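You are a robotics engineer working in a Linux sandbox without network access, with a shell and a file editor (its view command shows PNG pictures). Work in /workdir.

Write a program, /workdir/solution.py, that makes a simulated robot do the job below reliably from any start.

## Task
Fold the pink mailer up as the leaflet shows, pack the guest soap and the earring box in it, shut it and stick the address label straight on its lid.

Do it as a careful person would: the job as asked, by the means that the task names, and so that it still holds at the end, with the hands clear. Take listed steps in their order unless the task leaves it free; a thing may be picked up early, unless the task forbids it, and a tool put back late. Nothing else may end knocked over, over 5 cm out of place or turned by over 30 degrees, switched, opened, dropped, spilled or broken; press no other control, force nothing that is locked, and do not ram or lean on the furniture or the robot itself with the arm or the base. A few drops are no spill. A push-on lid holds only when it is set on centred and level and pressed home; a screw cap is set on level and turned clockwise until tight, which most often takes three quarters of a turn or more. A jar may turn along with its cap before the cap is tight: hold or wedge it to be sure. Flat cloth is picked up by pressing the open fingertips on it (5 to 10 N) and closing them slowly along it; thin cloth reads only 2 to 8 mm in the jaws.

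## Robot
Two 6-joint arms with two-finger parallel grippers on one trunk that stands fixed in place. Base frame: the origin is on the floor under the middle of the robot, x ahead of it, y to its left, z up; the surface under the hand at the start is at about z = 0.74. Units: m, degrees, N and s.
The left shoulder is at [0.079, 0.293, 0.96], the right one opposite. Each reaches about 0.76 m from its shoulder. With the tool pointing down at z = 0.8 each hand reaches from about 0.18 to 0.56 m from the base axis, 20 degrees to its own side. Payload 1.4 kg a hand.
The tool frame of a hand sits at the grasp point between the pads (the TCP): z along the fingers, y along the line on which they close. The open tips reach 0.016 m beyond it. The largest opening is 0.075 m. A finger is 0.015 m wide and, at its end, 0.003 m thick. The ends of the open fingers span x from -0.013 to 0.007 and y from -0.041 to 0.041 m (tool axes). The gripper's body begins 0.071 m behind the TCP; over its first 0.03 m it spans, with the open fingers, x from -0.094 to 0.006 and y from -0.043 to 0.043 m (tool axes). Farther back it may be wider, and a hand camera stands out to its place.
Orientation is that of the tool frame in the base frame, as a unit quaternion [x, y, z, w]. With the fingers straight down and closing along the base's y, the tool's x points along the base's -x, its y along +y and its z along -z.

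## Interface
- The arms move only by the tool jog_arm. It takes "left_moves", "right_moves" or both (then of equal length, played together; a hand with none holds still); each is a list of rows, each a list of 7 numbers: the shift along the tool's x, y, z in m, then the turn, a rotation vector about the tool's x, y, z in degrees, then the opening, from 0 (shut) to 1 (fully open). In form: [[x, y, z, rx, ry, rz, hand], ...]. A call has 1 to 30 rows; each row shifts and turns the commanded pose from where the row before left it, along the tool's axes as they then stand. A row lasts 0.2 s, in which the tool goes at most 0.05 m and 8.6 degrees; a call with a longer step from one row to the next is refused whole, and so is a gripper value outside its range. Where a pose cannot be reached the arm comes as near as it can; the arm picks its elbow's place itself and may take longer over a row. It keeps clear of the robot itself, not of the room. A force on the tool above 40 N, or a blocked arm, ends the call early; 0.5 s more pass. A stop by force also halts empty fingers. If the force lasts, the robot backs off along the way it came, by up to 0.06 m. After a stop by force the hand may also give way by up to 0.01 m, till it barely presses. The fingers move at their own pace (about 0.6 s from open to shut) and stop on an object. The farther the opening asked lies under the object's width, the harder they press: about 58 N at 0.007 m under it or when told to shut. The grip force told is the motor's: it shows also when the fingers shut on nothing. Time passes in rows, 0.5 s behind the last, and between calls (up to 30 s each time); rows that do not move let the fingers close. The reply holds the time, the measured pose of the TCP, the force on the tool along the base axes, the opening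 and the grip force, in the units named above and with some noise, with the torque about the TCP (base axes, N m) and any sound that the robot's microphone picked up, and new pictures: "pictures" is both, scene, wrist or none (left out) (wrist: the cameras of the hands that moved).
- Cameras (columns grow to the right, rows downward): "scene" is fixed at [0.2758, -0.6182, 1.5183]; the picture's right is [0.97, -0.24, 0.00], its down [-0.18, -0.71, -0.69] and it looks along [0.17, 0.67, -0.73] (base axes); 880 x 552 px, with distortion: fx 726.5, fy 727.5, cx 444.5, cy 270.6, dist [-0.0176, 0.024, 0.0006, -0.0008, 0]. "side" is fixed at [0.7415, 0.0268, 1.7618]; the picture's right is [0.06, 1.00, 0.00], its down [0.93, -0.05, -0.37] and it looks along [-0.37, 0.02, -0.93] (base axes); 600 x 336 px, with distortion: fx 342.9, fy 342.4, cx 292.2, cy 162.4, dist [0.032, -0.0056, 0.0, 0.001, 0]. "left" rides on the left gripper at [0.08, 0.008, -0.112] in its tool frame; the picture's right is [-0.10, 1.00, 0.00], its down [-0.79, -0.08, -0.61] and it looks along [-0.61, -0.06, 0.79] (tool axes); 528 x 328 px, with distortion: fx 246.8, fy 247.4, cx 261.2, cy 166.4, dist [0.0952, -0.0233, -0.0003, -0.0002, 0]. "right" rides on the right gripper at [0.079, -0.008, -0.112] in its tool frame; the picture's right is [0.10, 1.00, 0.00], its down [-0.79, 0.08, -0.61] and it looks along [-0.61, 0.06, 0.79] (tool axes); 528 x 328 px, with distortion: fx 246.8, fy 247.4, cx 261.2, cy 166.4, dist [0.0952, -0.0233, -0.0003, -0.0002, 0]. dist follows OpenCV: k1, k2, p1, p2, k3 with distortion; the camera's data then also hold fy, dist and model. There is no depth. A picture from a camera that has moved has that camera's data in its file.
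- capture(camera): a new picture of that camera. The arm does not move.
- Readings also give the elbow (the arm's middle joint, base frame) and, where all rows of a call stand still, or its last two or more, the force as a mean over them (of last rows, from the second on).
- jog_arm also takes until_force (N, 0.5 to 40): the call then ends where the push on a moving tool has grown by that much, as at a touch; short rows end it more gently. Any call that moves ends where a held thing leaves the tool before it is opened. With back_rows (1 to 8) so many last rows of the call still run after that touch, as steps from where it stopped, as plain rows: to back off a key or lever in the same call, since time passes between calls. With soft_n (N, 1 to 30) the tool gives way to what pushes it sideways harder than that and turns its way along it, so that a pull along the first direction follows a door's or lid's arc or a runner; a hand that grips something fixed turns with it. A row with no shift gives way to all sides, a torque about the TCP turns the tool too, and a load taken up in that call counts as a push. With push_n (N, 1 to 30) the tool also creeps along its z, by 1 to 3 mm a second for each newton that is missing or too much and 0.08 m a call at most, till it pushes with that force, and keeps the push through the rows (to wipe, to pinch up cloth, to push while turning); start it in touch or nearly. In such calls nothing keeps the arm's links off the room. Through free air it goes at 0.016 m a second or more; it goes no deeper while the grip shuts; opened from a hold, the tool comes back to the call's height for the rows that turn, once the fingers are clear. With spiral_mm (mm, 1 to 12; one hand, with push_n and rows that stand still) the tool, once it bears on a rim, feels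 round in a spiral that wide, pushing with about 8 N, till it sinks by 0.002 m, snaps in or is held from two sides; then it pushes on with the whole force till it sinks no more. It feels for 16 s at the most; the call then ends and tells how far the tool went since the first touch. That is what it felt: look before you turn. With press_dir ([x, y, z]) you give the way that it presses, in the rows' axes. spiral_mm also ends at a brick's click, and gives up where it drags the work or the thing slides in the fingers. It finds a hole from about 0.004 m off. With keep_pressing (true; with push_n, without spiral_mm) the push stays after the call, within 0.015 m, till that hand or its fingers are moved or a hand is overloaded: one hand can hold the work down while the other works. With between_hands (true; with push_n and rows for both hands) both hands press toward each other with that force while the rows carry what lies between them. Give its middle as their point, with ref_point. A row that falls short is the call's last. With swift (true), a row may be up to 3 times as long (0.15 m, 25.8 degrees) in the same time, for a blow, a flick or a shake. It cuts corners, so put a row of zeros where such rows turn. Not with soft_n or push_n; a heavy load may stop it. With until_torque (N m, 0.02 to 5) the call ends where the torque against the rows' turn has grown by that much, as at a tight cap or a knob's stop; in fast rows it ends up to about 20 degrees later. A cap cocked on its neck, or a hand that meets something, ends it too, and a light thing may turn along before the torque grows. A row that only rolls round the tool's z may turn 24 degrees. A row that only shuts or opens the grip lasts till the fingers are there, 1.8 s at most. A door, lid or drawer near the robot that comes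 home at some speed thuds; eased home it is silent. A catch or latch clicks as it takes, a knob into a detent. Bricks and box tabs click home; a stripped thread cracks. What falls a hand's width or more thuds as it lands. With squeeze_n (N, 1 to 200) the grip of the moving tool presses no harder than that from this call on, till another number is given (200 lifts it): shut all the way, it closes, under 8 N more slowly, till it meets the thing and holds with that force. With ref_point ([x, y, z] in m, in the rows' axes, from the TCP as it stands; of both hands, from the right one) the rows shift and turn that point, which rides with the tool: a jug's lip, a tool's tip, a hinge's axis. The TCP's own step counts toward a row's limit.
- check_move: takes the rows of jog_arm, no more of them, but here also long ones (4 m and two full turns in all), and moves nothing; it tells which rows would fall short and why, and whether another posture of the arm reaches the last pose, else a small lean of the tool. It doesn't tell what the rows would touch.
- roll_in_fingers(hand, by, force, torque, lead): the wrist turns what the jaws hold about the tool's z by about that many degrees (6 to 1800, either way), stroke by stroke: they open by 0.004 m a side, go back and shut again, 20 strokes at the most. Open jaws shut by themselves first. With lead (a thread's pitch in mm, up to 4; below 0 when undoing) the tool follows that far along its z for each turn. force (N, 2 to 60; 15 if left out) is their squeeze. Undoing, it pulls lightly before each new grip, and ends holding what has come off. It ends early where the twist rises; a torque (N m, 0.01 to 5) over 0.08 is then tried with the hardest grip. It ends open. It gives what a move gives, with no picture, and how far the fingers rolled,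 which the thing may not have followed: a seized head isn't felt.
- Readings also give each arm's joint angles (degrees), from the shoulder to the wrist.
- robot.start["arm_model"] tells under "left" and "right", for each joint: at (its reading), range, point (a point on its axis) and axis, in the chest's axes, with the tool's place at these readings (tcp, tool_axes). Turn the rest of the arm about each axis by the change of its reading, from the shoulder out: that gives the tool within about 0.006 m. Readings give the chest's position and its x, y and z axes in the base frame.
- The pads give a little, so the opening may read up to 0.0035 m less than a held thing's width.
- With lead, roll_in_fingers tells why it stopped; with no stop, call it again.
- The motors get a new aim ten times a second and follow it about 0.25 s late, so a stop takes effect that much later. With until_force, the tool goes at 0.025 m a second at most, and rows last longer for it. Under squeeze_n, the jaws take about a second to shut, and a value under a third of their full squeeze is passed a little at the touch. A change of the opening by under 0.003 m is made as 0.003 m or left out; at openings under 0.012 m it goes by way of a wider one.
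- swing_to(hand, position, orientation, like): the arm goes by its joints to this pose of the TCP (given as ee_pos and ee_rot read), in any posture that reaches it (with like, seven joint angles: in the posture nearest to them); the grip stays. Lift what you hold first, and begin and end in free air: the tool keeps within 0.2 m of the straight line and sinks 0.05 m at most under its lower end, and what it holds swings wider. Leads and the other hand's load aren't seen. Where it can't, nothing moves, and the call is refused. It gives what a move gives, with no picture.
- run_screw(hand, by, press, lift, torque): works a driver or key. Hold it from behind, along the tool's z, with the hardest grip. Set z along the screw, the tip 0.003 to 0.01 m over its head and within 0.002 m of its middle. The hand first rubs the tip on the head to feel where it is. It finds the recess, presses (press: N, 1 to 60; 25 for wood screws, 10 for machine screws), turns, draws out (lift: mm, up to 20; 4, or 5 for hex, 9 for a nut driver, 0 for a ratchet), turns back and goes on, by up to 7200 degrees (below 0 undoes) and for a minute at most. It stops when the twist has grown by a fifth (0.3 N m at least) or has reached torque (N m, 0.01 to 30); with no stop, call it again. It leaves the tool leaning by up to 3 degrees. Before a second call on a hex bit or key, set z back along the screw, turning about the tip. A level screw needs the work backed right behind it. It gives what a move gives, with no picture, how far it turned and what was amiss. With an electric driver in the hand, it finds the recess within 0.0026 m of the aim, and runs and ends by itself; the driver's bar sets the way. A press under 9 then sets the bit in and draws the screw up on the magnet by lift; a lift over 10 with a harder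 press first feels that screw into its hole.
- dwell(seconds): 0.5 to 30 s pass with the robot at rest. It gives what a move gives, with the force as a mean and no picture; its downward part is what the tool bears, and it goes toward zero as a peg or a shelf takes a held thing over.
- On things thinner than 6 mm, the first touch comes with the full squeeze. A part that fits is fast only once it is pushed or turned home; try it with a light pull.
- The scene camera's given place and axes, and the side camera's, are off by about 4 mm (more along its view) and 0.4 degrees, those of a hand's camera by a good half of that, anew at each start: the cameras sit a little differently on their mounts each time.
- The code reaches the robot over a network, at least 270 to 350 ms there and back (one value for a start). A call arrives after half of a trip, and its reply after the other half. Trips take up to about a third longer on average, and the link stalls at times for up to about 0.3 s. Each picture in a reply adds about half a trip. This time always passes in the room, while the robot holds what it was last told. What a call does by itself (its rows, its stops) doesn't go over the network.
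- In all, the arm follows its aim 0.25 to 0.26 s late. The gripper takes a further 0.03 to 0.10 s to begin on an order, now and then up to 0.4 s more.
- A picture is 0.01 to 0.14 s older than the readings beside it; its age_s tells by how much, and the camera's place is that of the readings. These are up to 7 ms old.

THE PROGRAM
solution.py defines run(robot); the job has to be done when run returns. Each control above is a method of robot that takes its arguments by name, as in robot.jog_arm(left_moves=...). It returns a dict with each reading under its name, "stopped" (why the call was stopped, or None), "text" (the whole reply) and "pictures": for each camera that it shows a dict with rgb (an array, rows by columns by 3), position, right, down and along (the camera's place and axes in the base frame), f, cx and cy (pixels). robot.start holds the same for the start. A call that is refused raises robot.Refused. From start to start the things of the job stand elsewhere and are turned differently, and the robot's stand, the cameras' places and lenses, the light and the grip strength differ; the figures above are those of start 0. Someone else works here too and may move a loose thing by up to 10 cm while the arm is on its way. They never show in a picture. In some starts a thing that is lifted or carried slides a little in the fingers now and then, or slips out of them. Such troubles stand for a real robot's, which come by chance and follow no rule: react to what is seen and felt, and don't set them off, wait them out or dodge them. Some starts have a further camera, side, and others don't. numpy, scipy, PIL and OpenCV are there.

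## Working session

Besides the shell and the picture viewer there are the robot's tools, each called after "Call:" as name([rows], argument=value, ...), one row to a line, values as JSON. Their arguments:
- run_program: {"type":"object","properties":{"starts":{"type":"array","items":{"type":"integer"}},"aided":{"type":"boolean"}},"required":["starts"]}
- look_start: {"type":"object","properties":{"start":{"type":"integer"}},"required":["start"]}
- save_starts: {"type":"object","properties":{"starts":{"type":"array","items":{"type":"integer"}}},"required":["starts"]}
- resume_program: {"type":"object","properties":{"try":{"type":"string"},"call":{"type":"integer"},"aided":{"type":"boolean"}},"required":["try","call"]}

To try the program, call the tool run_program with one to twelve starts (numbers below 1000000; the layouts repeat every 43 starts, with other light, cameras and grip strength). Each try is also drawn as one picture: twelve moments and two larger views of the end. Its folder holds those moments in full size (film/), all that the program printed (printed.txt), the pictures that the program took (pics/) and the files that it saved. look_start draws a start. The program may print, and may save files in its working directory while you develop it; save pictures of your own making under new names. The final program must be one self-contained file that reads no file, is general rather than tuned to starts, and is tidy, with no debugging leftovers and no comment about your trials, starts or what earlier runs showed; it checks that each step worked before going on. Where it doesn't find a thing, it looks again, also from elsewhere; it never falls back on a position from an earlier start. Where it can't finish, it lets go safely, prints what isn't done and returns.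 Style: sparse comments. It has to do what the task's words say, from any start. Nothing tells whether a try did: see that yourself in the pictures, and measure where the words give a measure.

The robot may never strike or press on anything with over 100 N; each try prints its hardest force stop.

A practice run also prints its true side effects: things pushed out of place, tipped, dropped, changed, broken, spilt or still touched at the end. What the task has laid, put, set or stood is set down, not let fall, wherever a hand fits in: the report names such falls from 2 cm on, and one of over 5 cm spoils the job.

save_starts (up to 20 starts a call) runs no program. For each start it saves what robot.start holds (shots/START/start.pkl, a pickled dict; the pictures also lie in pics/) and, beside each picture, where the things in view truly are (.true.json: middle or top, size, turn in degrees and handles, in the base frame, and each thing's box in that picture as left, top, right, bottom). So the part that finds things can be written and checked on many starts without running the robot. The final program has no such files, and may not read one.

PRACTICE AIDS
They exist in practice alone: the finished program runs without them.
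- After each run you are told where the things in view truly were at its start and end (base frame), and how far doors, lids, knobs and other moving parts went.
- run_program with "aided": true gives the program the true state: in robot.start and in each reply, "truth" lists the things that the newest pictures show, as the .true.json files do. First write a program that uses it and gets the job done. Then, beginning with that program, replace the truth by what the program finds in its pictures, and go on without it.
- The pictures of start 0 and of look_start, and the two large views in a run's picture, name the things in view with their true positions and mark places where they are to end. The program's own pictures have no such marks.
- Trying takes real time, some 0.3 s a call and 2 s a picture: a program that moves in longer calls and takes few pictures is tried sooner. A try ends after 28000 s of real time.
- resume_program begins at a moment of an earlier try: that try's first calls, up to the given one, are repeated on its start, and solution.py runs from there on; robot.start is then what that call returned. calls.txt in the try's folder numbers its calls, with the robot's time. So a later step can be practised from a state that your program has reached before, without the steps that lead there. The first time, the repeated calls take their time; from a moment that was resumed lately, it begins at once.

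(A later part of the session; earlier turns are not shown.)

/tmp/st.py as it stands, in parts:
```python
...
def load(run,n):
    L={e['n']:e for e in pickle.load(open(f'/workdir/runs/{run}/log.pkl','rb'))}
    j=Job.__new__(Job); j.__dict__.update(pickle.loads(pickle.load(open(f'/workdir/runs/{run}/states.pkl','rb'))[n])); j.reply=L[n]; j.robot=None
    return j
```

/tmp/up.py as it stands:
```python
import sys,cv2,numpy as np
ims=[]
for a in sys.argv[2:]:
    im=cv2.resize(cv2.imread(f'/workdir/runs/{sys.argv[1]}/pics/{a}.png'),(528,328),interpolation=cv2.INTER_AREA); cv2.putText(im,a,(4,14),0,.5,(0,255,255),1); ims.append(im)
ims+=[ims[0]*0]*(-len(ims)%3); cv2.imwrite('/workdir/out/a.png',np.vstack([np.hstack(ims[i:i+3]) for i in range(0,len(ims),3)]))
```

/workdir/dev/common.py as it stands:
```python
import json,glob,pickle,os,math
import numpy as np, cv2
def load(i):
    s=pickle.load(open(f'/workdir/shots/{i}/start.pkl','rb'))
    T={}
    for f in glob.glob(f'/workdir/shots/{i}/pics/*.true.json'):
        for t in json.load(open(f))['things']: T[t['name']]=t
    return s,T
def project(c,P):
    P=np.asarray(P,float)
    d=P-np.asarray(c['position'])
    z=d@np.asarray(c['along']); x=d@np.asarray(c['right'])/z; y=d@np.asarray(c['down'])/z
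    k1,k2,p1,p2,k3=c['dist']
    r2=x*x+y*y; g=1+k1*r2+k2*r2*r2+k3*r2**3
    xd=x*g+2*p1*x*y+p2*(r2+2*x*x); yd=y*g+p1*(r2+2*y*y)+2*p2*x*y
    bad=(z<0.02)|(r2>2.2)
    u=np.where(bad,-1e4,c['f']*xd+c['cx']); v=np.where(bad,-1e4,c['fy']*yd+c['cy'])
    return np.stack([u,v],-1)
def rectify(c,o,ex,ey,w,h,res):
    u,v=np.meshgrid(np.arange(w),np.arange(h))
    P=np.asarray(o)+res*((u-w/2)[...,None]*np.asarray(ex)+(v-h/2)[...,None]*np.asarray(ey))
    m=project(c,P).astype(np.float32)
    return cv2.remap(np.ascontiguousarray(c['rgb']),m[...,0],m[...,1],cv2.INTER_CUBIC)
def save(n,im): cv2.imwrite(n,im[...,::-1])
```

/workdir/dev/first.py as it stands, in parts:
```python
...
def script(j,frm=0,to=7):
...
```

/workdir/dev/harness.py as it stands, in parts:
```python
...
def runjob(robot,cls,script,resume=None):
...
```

View /workdir/runs/076_start489/film.png

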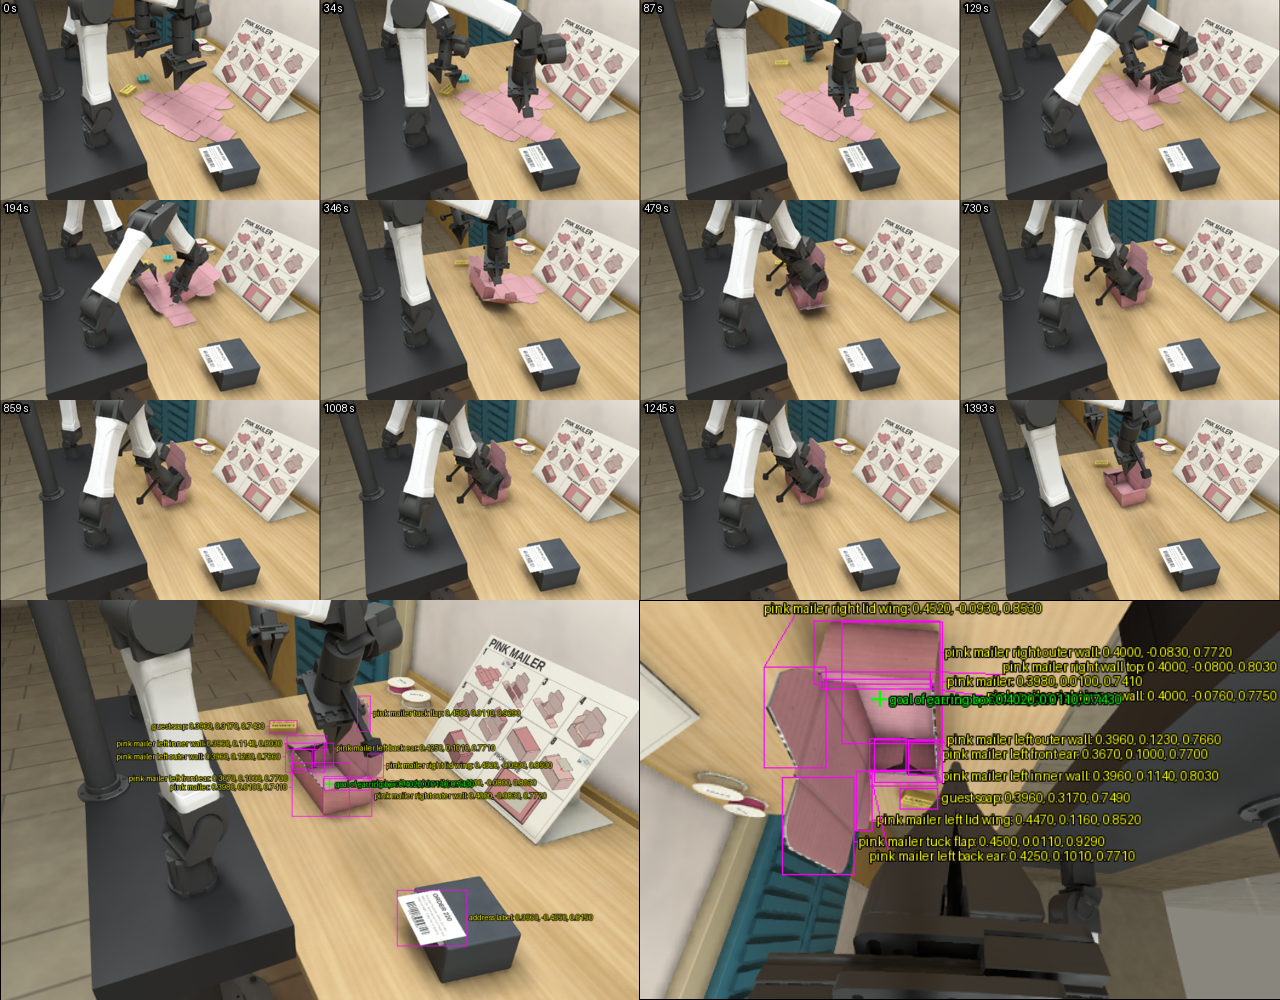

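```bash
cd /workdir && python3 /tmp/up.py 076_start489 138_left 139_right 140_left 142_left 144_left 146_right 150_left 151_right 190_left 191_right 227_left 227_right; sed -n 112,185p runs/076_start489/calls.txt | tr '\n' ';'; sed -n 1,48p dev/first.py; grep -n "resume" dev/harness.py
```

```text
112 387.7 s capture;113 393.3 s jog_arm;114 397.2 s jog_arm;115 400.4 s jog_arm;116 402.7 s jog_arm;117 403.3 s capture;118 406.5 s jog_arm;119 408.4 s jog_arm;120 410.7 s jog_arm;121 412.8 s jog_arm;122 414.8 s jog_arm;123 416.5 s jog_arm;124 419.2 s jog_arm;125 421.9 s jog_arm;126 423.8 s jog_arm;127 425.9 s jog_arm;128 428.2 s jog_arm;129 430.1 s jog_arm;130 431.9 s jog_arm;131 434.8 s jog_arm;132 438.2 s jog_arm;133 440.1 s jog_arm;134 442.8 s jog_arm;135 445.0 s jog_arm;136 446.9 s jog_arm;137 448.6 s jog_arm;138 451.4 s jog_arm;139 454.3 s jog_arm;140 456.3 s jog_arm;141 458.9 s jog_arm;142 461.1 s jog_arm;143 463.1 s jog_arm;144 464.9 s jog_arm;145 467.6 s jog_arm;146 470.6 s jog_arm;147 472.4 s jog_arm;148 474.6 s jog_arm;149 476.8 s jog_arm;150 478.7 s jog_arm;151 482.0 s jog_arm;152 482.5 s capture;153 483.1 s capture;154 487.3 s jog_arm;155 491.3 s jog_arm;156 496.2 s jog_arm;157 498.9 s jog_arm;158 499.8 s capture;159 502.8 s jog_arm;160 504.8 s jog_arm;161 506.9 s jog_arm;162 509.0 s jog_arm;163 510.9 s jog_arm;164 514.2 s jog_arm;165 516.9 s jog_arm;166 518.9 s jog_arm;167 521.0 s jog_arm;168 523.2 s jog_arm;169 525.1 s jog_arm;170 528.0 s jog_arm;171 531.4 s jog_arm;172 533.3 s jog_arm;173 535.9 s jog_arm;174 538.1 s jog_arm;175 540.0 s jog_arm;176 542.5 s jog_arm;177 545.5 s jog_arm;178 547.5 s jog_arm;179 550.1 s jog_arm;180 552.2 s jog_arm;181 554.1 s jog_arm;182 554.6 s capture;183 555.1 s capture;184 559.9 s jog_arm;185 562.9 s jog_arm;"dev top level: dry runs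, and hybrid runs in which vision is logged against the truth"
import job,warnings; warnings.simplefilter("ignore")
from job import *
from harness import *
RNG=np.random.default_rng(int(os.environ['PERTURB'])*1000+int(sys.argv[1])) if os.environ.get('PERTURB') else None
fake=lambda j:isinstance(j.robot.rb,Fake)
TRUE={'label':'address label'}
def true_state(t,A):
    c=1000*np.array(t['centre']); A=dict(A)
    rock=t['tilt'] if t['tilt']>2 and c[2]>743.5 else 0; A['base']=rock
    if 'back' in A: A['back']-=rock
    return flat_pose(c[0],c[1],t['yaw'])@pose((0,-51.5*(1-cos(rock)),0)),A
class Dev:
    bias=np.eye(4); HELP=True
    def note(j,e):
        j.robot.say('TROUBLE',str(e)[:110],[f'{x.name}:{x.lineno}' for x in traceback.extract_tb(e.__traceback__)][1:5]); return e
    def truth(j,n):
        n=TRUE.get(n,n); t=j.robot.O.get(n) or common.load(startno()%43)[1][n]
        return j.bias@flat_pose(1000*t['centre'][0],1000*t['centre'][1],t['yaw'])@pose(R=rot(Z*90*(n=='guest soap')))
    def calibrate(j):
        ok=super().calibrate()
        if fake(j):
            if RNG:
                for h in HANDS: j.arms[h].error=RNG.normal(0,1,6)*(0.7,0.7,0.7,3,1.5,2)
            return True
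        t=j.robot.fresh.get('pink mailer')
        if t: j.bias=j.M@inv(true_state(t,{})[0]); j.robot.say('   calibrated',ok,'bias',offset(inv(true_state(t,{})[0])@j.M)[[0,1,2,5]],*[j.arms[h].error for h in HANDS])
        return ok
    def locate(j,*unsure,free=False):
        if fake(j):
            j.loose|=set(unsure)
            if RNG and free and j.work is not None:
                moved=not np.allclose(j.M,getattr(j,'lastM',j.M)); d=RNG.normal(0,1,3)*((9,9,3) if moved else (3.5,3.5,1.3))
                j.lastM=j.M=j.M@flat_pose(*d)@pose(-TABLE*Z)
            return
        before=dict(j.angles); t0=time.process_time(); err=None
        j.share=0
        try: j.share=super().locate(*unsure,free=free)
        except Trouble as e: err=e
        p=j.robot; t=p.fresh.get('pink mailer'); out=f"   see{'F' if free else ''} {j.share:.2f} {time.process_time()-t0:.1f}s"
        A=truth_of({'truth':p.fresh.values()})[1]
        if t:
            M,A=true_state(t,A); M=j.bias@M; d=offset(inv(M)@j.M)[[0,1,5]]; out+=f' {np.round(d).astype(int)}'
            if j.HELP and (np.hypot(*d[:2])>9 or abs(d[2])>5): j.M=M; out+=' HELPED'; err=None
        else: A.pop('back',0)
        for n,a in A.items():
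            e=j.angles[n]-a
            if abs(e)>(4 if n in('back','lid','front') else 8):
97:def runjob(robot,cls,script,resume=None):
98:    p=Proxy(robot,resume[1] if resume else 0)
99:    if resume:
100:        j=cls.__new__(cls); j.__dict__.update(pickle.loads(pickle.load(open(f'/workdir/runs/{resume[0]}/states.pkl','rb'))[resume[1]])); j.robot=p; j.reply=robot.start
101:        if 'left_ee_pos' not in j.reply: j.reply=p.last=[e for e in pickle.load(open(f'/workdir/runs/{resume[0]}/log.pkl','rb')) if e['n']==resume[1]][0]
114:    def __init__(s,start,resume=None):
116:        if resume:
117:            s.start=dict([e for e in pickle.load(open(f'/workdir/runs/{resume[0]}/log.pkl','rb')) if e['n']==resume[1]][0]); s.n=resume[1]
118:            S=pickle.loads(pickle.load(open(f'/workdir/runs/{resume[0]}/states.pkl','rb'))[resume[1]]); s.T=dict(S['aim']); s.arms=S['arms']
```

View /workdir/out/a.png

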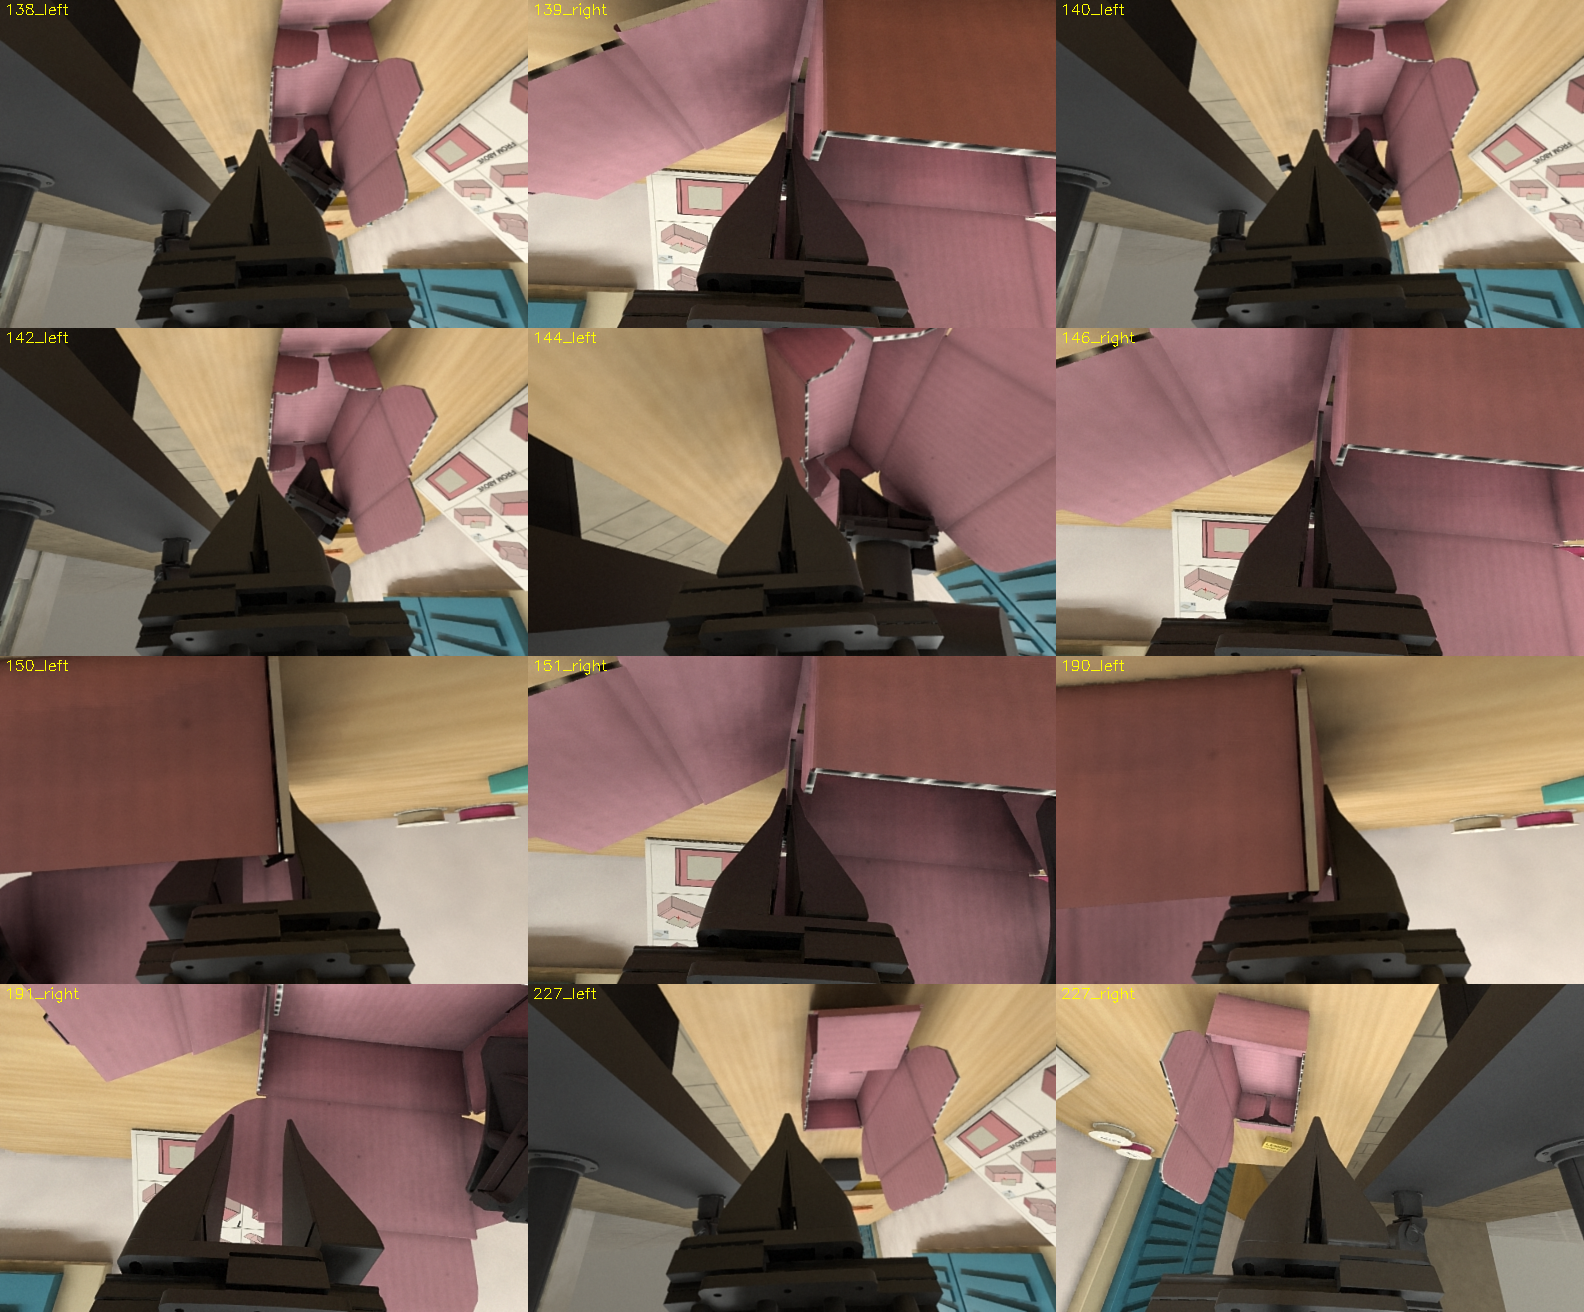

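```bash
cd /workdir; sed -n 1,125p dev/harness.py | cut -c1-220
```

```text
"dev only: logging proxy, offline stand-in, clearance model"
import sys,os,time,pickle,glob,traceback; sys.path.insert(0,'/workdir/dev')
from core import *
import common
np.set_printoptions(suppress=True,precision=1,linewidth=220)
AB={'front wall':'front','back wall':'back','lid':'lid','tuck flap':'tuck'}
for h in HANDS:
    for a,b in (('front ear','front ear'),('back ear','back ear'),('lid wing','wing'),('outer wall','wall'),('wall top','top'),('inner wall','inner')): AB[f'{h} {a}']=f'{h} {b}'
short=lambda n:(''.join(w[0] for w in n.split()).upper()+('g' if 'wing' in n else '')) if ' ' in n else n[0].upper()
def startno():
    m=re.search(r'start(\d+)',os.getcwd()); return int(m.group(1)) if m else 20
def truth_of(r):
    A={};M=None;O={}
    for t in r.get('truth') or []:
        n=t['name']
        if n=='pink mailer': M=t
        elif n.startswith('pink mailer ') and 'now' in t: A[AB.get(n[12:],n[12:])]=t['now']
        else: O[n]=t
    return M,A,O
def capsules(arm,q,gap):
    T,P,ax=arm.chain(q); C=[]; g=gap/2
    t=lambda *p:at(T,p)
    for s in (1,-1):
        C+=[('tip',t(-1,s*(g+2),12),t(-8,s*(g+4),-12),4),('finger',t(-8,s*(g+5),-15),t(-15,s*(g+10),-62),13),('finger',t(-18,s*(g+4),-15),t(-62,s*(g+8),-66),10)]
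        C+=[('body',t(-16,s*24,-93),t(-72,s*24,-93),24)]
    C+=[('cam',t(80,0,-112),t(88,0,-124),20),('stalk',t(0,0,-125),t(80,0,-122),8),('motor',t(-43,0,-115),P[5],33),('j5',P[5],P[4],36),('j4',P[4],P[3],38),('fore',P[3],P[2],36),('upper',P[2],P[1],40)]
    return C
def segd(a,b,c,d):
    s=np.linspace(0,1,12)[:,None]; P=a+(b-a)*s; e=d-c; u=np.clip((P-c)@e/(e@e+1e-9),0,1); return np.linalg.norm(P-c-u[:,None]*e,axis=1).min()
def clearance(arms,q,gap):
    L,R=[capsules(arms[h],q[h],gap[h]) for h in HANDS]
    A,B=[np.array([[c[1],c[2]] for c in C]) for C in (L,R)]; ra,rb=[np.array([c[3] for c in C]) for C in (L,R)]
    P=A[:,None,:1]+(A[:,None,1:]-A[:,None,:1])*np.linspace(0,1,12)[:,None]; c=B[None,:,:1]; e=B[None,:,1:]-c
    u=np.clip(((P-c)*e).sum(-1,keepdims=True)/((e*e).sum(-1,keepdims=True)+1e-9),0,1); D=np.linalg.norm(P-c-u*e,axis=-1).min(-1)-ra[:,None]-rb
    lk=np.array([c[0] in('j4','j5','fore','motor') for c in L]); D=D-10*(lk[:,None]&lk)
    i,k=np.unravel_index(D.argmin(),D.shape); best=(round(D[i,k]),L[i][0],R[k][0])
    for h in HANDS: best=min(best,(round(arms[h].room(q[h]))+25,h,'BASE'))
    return best
def room_gap(arms,q,gap,j):
    best=(999,'','')
    if getattr(j,'feeder',None) is None or any(f.name=='take_label' for f in traceback.extract_stack()): return best
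    for h in HANDS:
        for n,a,b,r in capsules(arms[h],q[h],gap[h]):
            if h=='left' and n in('upper','fore'): continue
            P=a+(b-a)*np.linspace(0,1,8)[:,None]; Fp=at(inv(j.feeder),P); L=at(inv(j.leaflet),P)
            d=np.linalg.norm(np.maximum(abs(Fp-(0,41,0))-(60,68,75),0),axis=1).min()-r
            best=min(best,(round(d)+12,h+n,'FEEDER'))
            d=np.linalg.norm(np.maximum(np.c_[abs(L[:,0])-200,(0.35*L[:,2]-L[:,1])/1.06,L[:,2]-290],0),axis=1).min()-r
            best=min(best,(round(d)+12,h+n,'LEAF'))
    return best
class Proxy:
    def __init__(s,robot,n0=0):
        s.rb=robot; s.start=robot.start; s.Refused=robot.Refused; s.n=n0; s.log=[]; s.f=open('log.txt','w'); s.job=None; s.t0=time.time(); s.M=None; s.A={}; s.O=truth_of(robot.start)[2]; s.seen={}; s.last=robot.start; s.
        s.log.append(dict(robot.start,n=n0,tag='start',M=None))
    def say(s,*a): print(*a,file=s.f,flush=True)
    def __getattr__(s,name):
        def call(**k):
            s.snap()
            strip=s.force and name=='jog_arm' and k.get('pictures')=='none'
            if strip: k['pictures']='wrist'
            r=getattr(s.rb,name)(**k); s.n+=1
            if name!='capture': s.fresh={}
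            s.fresh.update({t['name']:t for t in r.get('truth') or []})
            s.note(name,r,k); r=dict(r); r['pictures']={} if strip else dict(r.get('pictures') or {}); return r
        return call
    def snap(s):
        j=s.job
        if j is not None:
            try: s.states[s.n]=pickle.dumps({k:v for k,v in j.__dict__.items() if k not in('robot','reply')})
            except Exception as e: pass
    def note(s,name,r,k):
        st=[f for f in traceback.extract_stack() if not f.filename.endswith('harness.py') and f.name not in('play','move','<module>','run','<lambda>','view','_run_code','_run_module_code','run_path','_run_module_as_main'
        tag=f'{st[-1].name}:{st[-1].lineno}' if st else ''
        if 'left_ee_pos' in r: s.last=r
        M,A,O=truth_of(r); s.A.update(A); j=s.job; out=[f"{s.n} {s.last['clock']:.0f}s {tag}"]; Mj=getattr(j,'M',None)
        if j is not None and Mj is not None and name!='capture':
            keep=j.reply; j.reply=s.last
            for h in HANDS:
                if h+'_moves' in k or name!='jog_arm':
                    out.append(f"{h[0]}{at(inv(Mj)@j.tool(h),TIP)} F{np.round(Mj[:3,:3].T@np.array(s.last[h+'_contact_force'])).astype(int)} w{j.width(h):.1f}")
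            j.reply=keep
        if M is not None and Mj is not None:
            d=inv(Mj)@flat_pose(1000*M['centre'][0],1000*M['centre'][1],M['yaw']); out.append(f"M({d[0,3]:.0f},{d[1,3]:.0f},{yaw_of(d):.0f}"+(f",t{M['tilt']})" if M['tilt'] else ')'))
        s.O.update(O)
        for n,t in O.items():
            if n in('guest soap','earring box','address label','label feeder') and Mj is not None:
                d=inv(Mj)@getattr(j,'bias',np.eye(4))@pose(1000*np.array(t['centre']),rot(Z*t['yaw'])); w=f"{n.split()[-1]}({d[0,3]:.0f},{d[1,3]:.0f},{d[2,3]:.0f},{yaw_of(d):.0f},t{t['tilt']})"
                key=(tuple(np.round(t['centre'],3)),round(t['yaw']),t['tilt'])
                if s.seen.setdefault(n,key)!=key: out.append(w); s.seen[n]=key
        out.append(' '.join(f"{short(n)}={v:.0f}" for n,v in sorted(A.items())))
        if r.get('stopped'): out.append('STOP '+r['stopped'][11:75])
        for key,v in r.items():
            if 'reach' in key or 'heard' in key or 'sound' in key or 'hits' in key or 'microphone' in key: out.append(f'!! {key[:22]}: {str(v)[:150]}')
        s.say(*out); s.log.append(dict({**s.last,'pictures':{}},**r,n=s.n,tag=tag,M=Mj,wall=time.time()-s.t0,kw=k,A=dict(s.A)))
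    def close(s):
        s.snap(); s.say('wall',round(time.time()-s.t0)); pickle.dump(s.log,open('log.pkl','wb')); pickle.dump(s.states,open('states.pkl','wb')); pickle.dump(s.sights,open('sights.pkl','wb'))
def runjob(robot,cls,script,resume=None):
    p=Proxy(robot,resume[1] if resume else 0)
    if resume:
        j=cls.__new__(cls); j.__dict__.update(pickle.loads(pickle.load(open(f'/workdir/runs/{resume[0]}/states.pkl','rb'))[resume[1]])); j.robot=p; j.reply=robot.start
        if 'left_ee_pos' not in j.reply: j.reply=p.last=[e for e in pickle.load(open(f'/workdir/runs/{resume[0]}/log.pkl','rb')) if e['n']==resume[1]][0]
    else: j=cls(p)
    p.job=j
    if isinstance(robot,Fake): robot.proxy=p
    try: script(j)
    except Exception:
        p.say(traceback.format_exc()[-900:])
        if isinstance(robot,Fake): traceback.print_exc()
    p.close()
class Fake:
    "arms follow the rows exactly; reports reach and arm-arm clearance"
    class Refused(Exception): pass
    worst=(999,); warn=24
    def __init__(s,start,resume=None):
        st,T=common.load(start%43); s.start=dict(st); s.pics=st['pictures']; rig=Rig(s); s.arms=rig.arms; s.T=dict(rig.aim); s.n=0
        if resume:
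            s.start=dict([e for e in pickle.load(open(f'/workdir/runs/{resume[0]}/log.pkl','rb')) if e['n']==resume[1]][0]); s.n=resume[1]
            S=pickle.loads(pickle.load(open(f'/workdir/runs/{resume[0]}/states.pkl','rb'))[resume[1]]); s.T=dict(S['aim']); s.arms=S['arms']
        s.r={k:v for k,v in s.start.items() if k.startswith(HANDS) and 'reach' not in k}; s.r.update(clock=0,pictures={},stopped=None); s.trace=[]
    def jog_arm(s,**k):
        r=dict(s.r); s.n+=1; n=max(len(k.get(h+'_moves',[])) for h in HANDS); q={h:np.array(r[h+'_joint angles'])[Arm.JOINTS] for h in HANDS}; worst=(999,); assert 0<n<=30
        for i in range(n):
            for h in HANDS:
                if h+'_moves' not in k: continue
                row=np.array(k[h+'_moves'][i]); assert np.linalg.norm(row[:3])<=0.05 and (np.linalg.norm(row[3:6])<=8.6),row
```

```bash
cd /workdir && sed -n 126,228p solution.py; grep -n "def play" -A75 dev/core.py
```

```text
# ---------------------------------------------------------------- the blank

def make_panels():
    def mirrored(half):
        return half + [(-x, y) for x, y in half[::-1] if x]

    def strip(a, b, ya, yb):
        return [(a, -ya), (b, -yb), (b, yb), (a, ya)]

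    panels = {
        "base": (None, (0, 51.5), -X, strip(-93.3, 93.3, 51.5, 51.5)),
        "front": ("base", (0, -51.5), -X, mirrored(
            [(0, -102), (7, -105), (10, -112), (90, -112), (90, -51.5)])),
        "back": (None, (0, 51.5), X, mirrored([(90, 51.5), (90, 112.4)])),
        "lid": ("back", (0, 112.4), X, mirrored([(82.1, 112.4), (82.1, 212.1)])),
        "tuck": ("lid", (0, 212.1), X, mirrored([(79, 212.1), (79, 250), (74, 262), (62, 267)])),
    }
    ear = [(90, 54), (135, 54), (139, 58), (139, 94), (114, 109), (90, 110)]
    wing = [(82.1, 113), (100, 118), (120, 133), (135, 158), (135, 188), (82.1, 205)]
    for hand, s in SIDE.items():
        for name, parent, x, shape in (
                ("front ear", "front", 90, [(a, -b) for a, b in ear[::-1]]),
                ("back ear", "back", 90, ear),
                ("wing", "lid", 82.1, wing),
                ("wall", "base", 93.3, strip(93.3, 154.3, 52, 52)),
                ("top", hand + " wall", 154.3, strip(154.3, 161.1, 50, 50)),
                ("inner", hand + " top", 161.1, strip(161.1, 221, 48, 46))):
            panels[f"{hand} {name}"] = (parent, (s * x, 0), -s * Y, [(s * a, b) for a, b in shape[::s]])
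    return panels


PANELS = make_panels()


def panel_poses(angles):
    """Each panel's pose. The angles of base and back wall count from the table, the others from their parent."""
    T = {}
    for name, (parent, point, axis, _) in PANELS.items():
        T[name] = T.get(parent, np.eye(4)) @ about(vec(*point, CARD / 2), axis * angles.get(name, 0.0))
    return T


def panel_rim(shape, step=4.0, trim=3.0):
    P = np.c_[shape, np.full(len(shape), CARD)]
    rim = []
    for a, b in zip(P, np.roll(P, -1, 0)):
        t = unit(b - a)
        rim += [(a + t * s, t, np.cross(t, Z)) for s in np.arange(trim, np.linalg.norm(b - a) - trim + 1, step)]
    return np.array(rim)


def blank_outline():
    shapes = [np.array(panel[3], np.float32) for panel in PANELS.values()]
    free = lambda p: all(cv2.pointPolygonTest(shape, tuple(p[:2]), False) < 0 for shape in shapes)
    return np.array([point for panel in PANELS.values() for point in panel_rim(panel[3]) if free(point[0] + 5 * point[2])])


def make_atlas():
    atlas = np.full((600, 600), -1, np.int8)
    for k, panel in enumerate(PANELS.values()):
        cv2.fillPoly(atlas, [np.round(np.array(panel[3]) + 299.5).astype(np.int32)], k)
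    return atlas


def lineage(name):
    return [name] + lineage(PANELS[name][0]) if name else []


OUTLINE = blank_outline()
NAMES = list(PANELS)
ATLAS = make_atlas()
RIMS = [panel_rim(panel[3], 8, 4) for panel in PANELS.values()]
RIM, RIM_PANEL = np.concatenate(RIMS), np.repeat(range(len(RIMS)), [len(rim) for rim in RIMS])
SWINGS = np.array([[hinge in lineage(name) for hinge in NAMES] for name in NAMES])
ROOTS = [NAMES.index("base"), NAMES.index("back")]
HINGES = np.array([(vec(*point, CARD / 2), axis) for _, point, axis, _ in PANELS.values()])


def panel_frames(M, angles):
    return M @ np.array(list(panel_poses(angles).values()))


def eyes(frames):
    """The camera's place in each panel's frame, and the height of the face that it sees."""
    eye = -np.einsum("...ji,...j->...i", frames[..., :3, :3], frames[..., :3, 3])
    return eye, CARD * (eye[..., 2] > CARD / 2)


def depths(frames, panels, rays):
    """How far along each of a camera's rays each panel lies."""
    eye, face = (a.astype(np.float32) for a in eyes(frames))
    d = frames[..., :3, :3].swapaxes(-1, -2).astype(np.float32) @ rays.T.astype(np.float32)
    s = (face - eye[..., 2])[..., None] / (d[..., 2, :] + 1e-9)
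    x, y = (np.clip(s * d[..., i, :] + (eye[..., i, None] + 300), 0, 599).astype(np.int32) for i in (0, 1))
    return np.where((ATLAS[y, x] == np.reshape(panels, (-1, 1))) & (s > 0), s, np.inf)


def first_hit(frames, rays):
    """The panel that each ray meets first, or -1."""
    s = depths(frames, range(len(frames)), rays)
    return np.where(np.isfinite(s.min(0)), s.argmin(0), -1)


825:    def play(self, paths, gaps=None, rest=0, pictures="none", load=None, **options):
826-        """Runs rows of commanded poses. With a load named, they end where it leaves the fingers."""
827-        gaps = gaps or {}
828-        paths = {h: list(paths.get(h) or [self.aim[h]]) for h in HANDS if h in paths or h in gaps}
829-        count = max(len(p) for p in [*paths.values(), *map(np.atleast_1d, gaps.values())]) + rest
830-        pad = lambda items: list(items) + [items[-1]] * (count - len(items))
831-        paths = {h: pad(p) for h, p in paths.items()}
832-        gaps = {h: pad(np.atleast_1d(gaps.get(h, self.gap[h]))) for h in paths}
833-        done = 0
834-        while done < count:
835-            part, rows = {}, {}
836-            for h, path in paths.items():
837-                part[h] = [self.aim[h]]
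838-                for T in path[done:done + 30]:
839-                    d = offset(inv(part[h][-1]) @ T)
840-                    share = min(1, 49 / (np.linalg.norm(d[:3]) + 1e-9), 8.5 / (np.linalg.norm(d[3:]) + 1e-9))
841-                    part[h].append(part[h][-1] @ nudge(share * d))
842-                steps = [offset(inv(a) @ b) / (1000, 1000, 1000, 1, 1, 1) for a, b in zip(part[h], part[h][1:])]
843-                rows[h + "_moves"] = [[*map(float, s), float(np.clip(g / OPEN, 0, 1))]
844-                                      for s, g in zip(steps, gaps[h][done:])]
845-            row = min(count - done, 30)
846-            try:
847-                self.reply = self.robot.jog_arm(**rows, pictures=pictures if done + row == count else "none", **options)
848-            except self.robot.Refused as refusal:
849-                raise Blocked(str(refusal))
850-            self.clicks += "click" in str(self.reply.get("heard", ""))
851-            why = self.reply["stopped"] or "".join(str(v) for k, v in self.reply.items() if "out of reach" in k)
852-            named = re.search(r"row (\d+)", why)
853-            row = min(row, int(named.group(1))) if named else row
854-            done += row
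855-            for h in paths:
856-                self.gap[h] = gaps[h][done - 1]
857-                self.aim[h] = self.reading(h) if why else part[h][row]
858-            if why:
859-                self.adrift |= set(HANDS)
860-                if "left the tool" not in why:
861-                    raise Blocked(why)
862-                if load:
863-                    raise Trouble(f"the {load} slipped out of the fingers")
864-
865-    def settle(self):
866-        """After a stop the commanded pose is known only roughly; a swing in free air sets it anew."""
867-        for hand in sorted(self.adrift):
868-            T = self.aim[hand]
869-            try:
870-                self.reply = self.robot.swing_to(
871-                    hand=hand, position=list(T[:3, 3] / 1000), like=list(self.reply[hand + "_joint angles"]),
872-                    orientation=list(Rotation.from_matrix(T[:3, :3]).as_quat()))
873-            except self.robot.Refused:
874-                continue
875-            self.adrift.discard(hand)
876-
877-    def line(self, hand, commands, step=35.0, turn=8.0, start=None):
878-        path, last = [], self.aim[hand] if start is None else start
879-        for T in commands:
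880-            d = offset(inv(last) @ T)
881-            n = max(1, int(np.ceil(max(np.linalg.norm(d[:3]) / step, np.linalg.norm(d[3:]) / turn) - 1e-6)))
882-            path += [blend(last, T, (i + 1) / n) for i in range(n)]
883-            last = T
884-        return path
885-
886-    def route(self, hand, poses, step=35.0, turn=8.0, start=None):
887-        return self.line(hand, [self.command(hand, T) for T in poses], step, turn, start)
888-
889-    def swing(self, hand, T, start=None):
890-        """Rows to T on which the tool goes straight and the wrist rolls the way that its range allows."""
891-        arm = self.arms[hand]
892-        start = self.aim[hand] if start is None else start
893-        a, b = arm.solve(start, self.joints(hand)), arm.joints_for(T)
894-        end = arm.forward(b)
895-        for n in range(1, 80):
896-            d = offset(inv(start) @ end)
897-            if n < max(np.linalg.norm(d[:3]) / 45, np.linalg.norm(d[3:]) / 8.3):
898-                continue
899-            path = [start] + [arm.forward(a + (b - a) * (i + 1) / n) for i in range(n)]
900-            for i, P in enumerate(path[1:]):
```

```bash
cd /workdir && cat > /tmp/latch.py <<'EOF'
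import sys,pickle,glob; sys.path.insert(0,'/workdir/dev')
from first import *
for d in sorted(sum([glob.glob(f'/workdir/runs/{a}*') for a in sys.argv[1:]],[])):
    try: L=pickle.load(open(d+'/log.pkl','rb'))
    except Exception: continue
    out=[]; prev=''
    for e in L:
        t=e['tag'].split(':')[0]; A=e.get('A',{}); kw=e.get('kw',{})
        h='left' if 'left_moves' in kw else 'right'
        if 'click' in str(e.get('heard','')): out.append('CLICK'+h[0])
        if t=='watch' and prev=='roll_side': out.append(f"|{h[0]} F{A['front']:.0f} B{A['back']:.0f} T{A[h+' top']:.0f} I{A[h+' inner']:.0f}")
        elif t in('shut_on_side','stroke_side') and t!=prev: out.append(f"{t[:2]}{h[0]}{A[h+' top']:.0f}")
        prev=t
    print(d[-3:],*out)
EOF
python3 /tmp/latch.py 069 072 074
cat > solution.py <<'EOF'
import sys; sys.path.insert(0,'/workdir/dev')
from first import *
class J(Dev,Job): FORCE=(); HELP=False
def run(robot): runjob(robot,J,lambda j:script(j,0,1))
EOF
sed -n 184,196p runs/076_start489/calls.txt | tr '\n' ';'; sed -n 95,118p runs/076_start489/calls.txt | tr '\n' ';'
```

```text
348 |l F90 B86 T99 I60 shl76 stl69 CLICKl |r F88 B87 T99 I59 shr69 str69 CLICKr
349 |l F91 B84 T91 I69 shl70 stl70 CLICKl |r F90 B86 T98 I63 shr70 str70 CLICKr
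350 |l F92 B87 T80 I81 shl69 stl69 shl76 stl76 shl78 stl77 shl77 stl77 CLICKl shl80 |r F90 B88 T99 I60 shr71 str71 CLICKr
351 |l F89 B86 T98 I62 shl69 stl69 CLICKl |r F88 B88 T97 I64 shr71 str71 CLICKr
354 |l F90 B86 T98 I62 shl79 stl74 shl68 stl68 CLICKl |r F90 B87 T98 I61 shr69 str70 CLICKr
355 |l F89 B87 T98 I59 shl77 stl70 CLICKl |r F89 B88 T99 I60 shr71 str72 CLICKr
356 |l F88 B88 T98 I60 shl76 stl70 CLICKl |r F88 B89 T99 I60 shr70 str70 CLICKr
357 |l F91 B88 T97 I64 shl70 stl70 CLICKl |r F91 B89 T99 I60 shr81 str74 shr70 str70 CLICKr
358 |l F85 B85 T96 I62 shl69 stl69 CLICKl |r F88 B86 T99 I59 shr70 str71 CLICKr
361 |l F91 B85 T97 I63 shl70 stl70 CLICKl |r F91 B87 T99 I60 shr70 str70 CLICKr
363 |l F88 B87 T98 I59 shl78 stl73 shl69 stl69 CLICKl |r F88 B88 T87 I73 shr69 str69 CLICKr
365 |l F88 B85 T96 I62 shl75 stl70 CLICKl |r F88 B86 T90 I70 shr69 str69 CLICKr
345 |l F91 B88 T98 I62 shl70 stl70 CLICKl |r F91 B89 T99 I60 shr70 str71 CLICKr
346 |l F87 B88 T98 I61 shl69 stl70 CLICKl |r F88 B89 T99 I60 shr83 str79 shr79 str79 CLICKr
352 |l F92 B86 T87 I74 shl69 stl69 CLICKl |r F91 B87 T97 I63 shr70 str71 CLICKr
366 |l F88 B86 T98 I60 shl69 stl69 CLICKl |r F88 B87 T98 I63 shr70 str70 CLICKr
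367 |l F87 B86 T90 I70 shl69 stl69 CLICKl |r F88 B87 T99 I60 shr70 str70 CLICKr
368 |l F89 B87 T99 I59 shl69 stl69 CLICKl |r F88 B87 T98 I61 shr70 str71 CLICKr
369 |l F91 B88 T99 I60 shl69 stl69 shl68 stl69 CLICKl |r F91 B88 T98 I62 shr70 str70 CLICKr
370 |l F88 B86 T98 I59 shl79 stl74 shl69 stl69 CLICKl |r F88 B87 T99 I60 shr69 str69 CLICKr
372 |l F89 B88 T99 I59 shl84 stl77 shl70 stl70 CLICKl |r F88 B88 T99 I60 shr70 str70 CLICKr
373 |l F90 B86 T99 I60 shl69 stl69 CLICKl |r F90 B88 T99 I59 shr70 str70 CLICKr
375 |l F89 B85 T96 I62 shl69 stl69 CLICKl |r F88 B86 T99 I60 shr70 str70 CLICKr
399 |l F88 B87 T99 I60 shl71 stl71 CLICKl |r F88 B88 T99 I60 shr70 str70 CLICKr
419 |l F88 B88 T98 I61 shl70 stl70 CLICKl |r F89 B88 T97 I64 shr69 str69 CLICKr
420 |l F90 B87 T99 I60 shl76 stl69 CLICKl |r F90 B88 T99 I60 shr70 str70 CLICKr
422 |l F91 B85 T96 I61 shl69 stl69 CLICKl |r F91 B87 T99 I60 shr70 str70 CLICKr
423 |l F89 B86 T98 I58 shl69 stl69 CLICKl |r F89 B87 T96 I65 shr68 str68 CLICKr
424 |l F91 B89 T92 I66 shl69 stl70 CLICKl |r F91 B89 T91 I72 shr69 str69 CLICKr
425 |l F89 B86 T99 I58 shl79 stl75 shl68 stl68 CLICKl |r F88 B86 T98 I60 shr76 str70 CLICKr
426 |l F91 B87 T84 I76 shl69 stl69 CLICKl |r F91 B87 T99 I59 shr69 str70 CLICKr
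427 |l F90 B88 T99 I60 shl77 stl70 CLICKl |r F90 B88 T99 I61 shr80 str70 CLICKr
429 |l F89 B87 T98 I61 shl78 stl70 CLICKl |r F89 B87 T99 I60 shr70 str70 CLICKr
431 |l F93 B88 T79 I82 shl69 stl69 CLICKl |r F91 B88 T99 I60 shr78 str70 shr78 str79 CLICKr
438 |l F93 B87 T88 I74 shl69 stl69 CLICKl |r F91 B88 T98 I61 shr71 str72 CLICKr
444 |l F90 B86 T98 I59 shl80 stl76 shl68 stl69 CLICKl |r F89 B87 T99 I60 shr69 str69 CLICKr
184 559.9 s jog_arm;185 562.9 s jog_arm;186 567.9 s jog_arm;187 575.9 s jog_arm;188 578.6 s jog_arm;189 580.5 s jog_arm;190 581.2 s capture;191 586.2 s jog_arm;192 589.8 s jog_arm;193 594.4 s jog_arm;194 596.6 s jog_arm;195 597.3 s capture;196 600.2 s jog_arm;95 332.8 s jog_arm;96 340.3 s jog_arm;97 342.5 s jog_arm;98 346.2 s jog_arm;99 352.1 s jog_arm;100 359.0 s jog_arm;101 360.3 s jog_arm;102 360.8 s capture;103 366.4 s jog_arm;104 368.9 s jog_arm;105 374.6 s jog_arm;106 377.1 s jog_arm;107 377.7 s capture;108 380.1 s jog_arm;109 380.8 s capture;110 384.7 s jog_arm;111 387.2 s jog_arm;112 387.7 s capture;113 393.3 s jog_arm;114 397.2 s jog_arm;115 400.4 s jog_arm;116 402.7 s jog_arm;117 403.3 s capture;118 406.5 s jog_arm;
```

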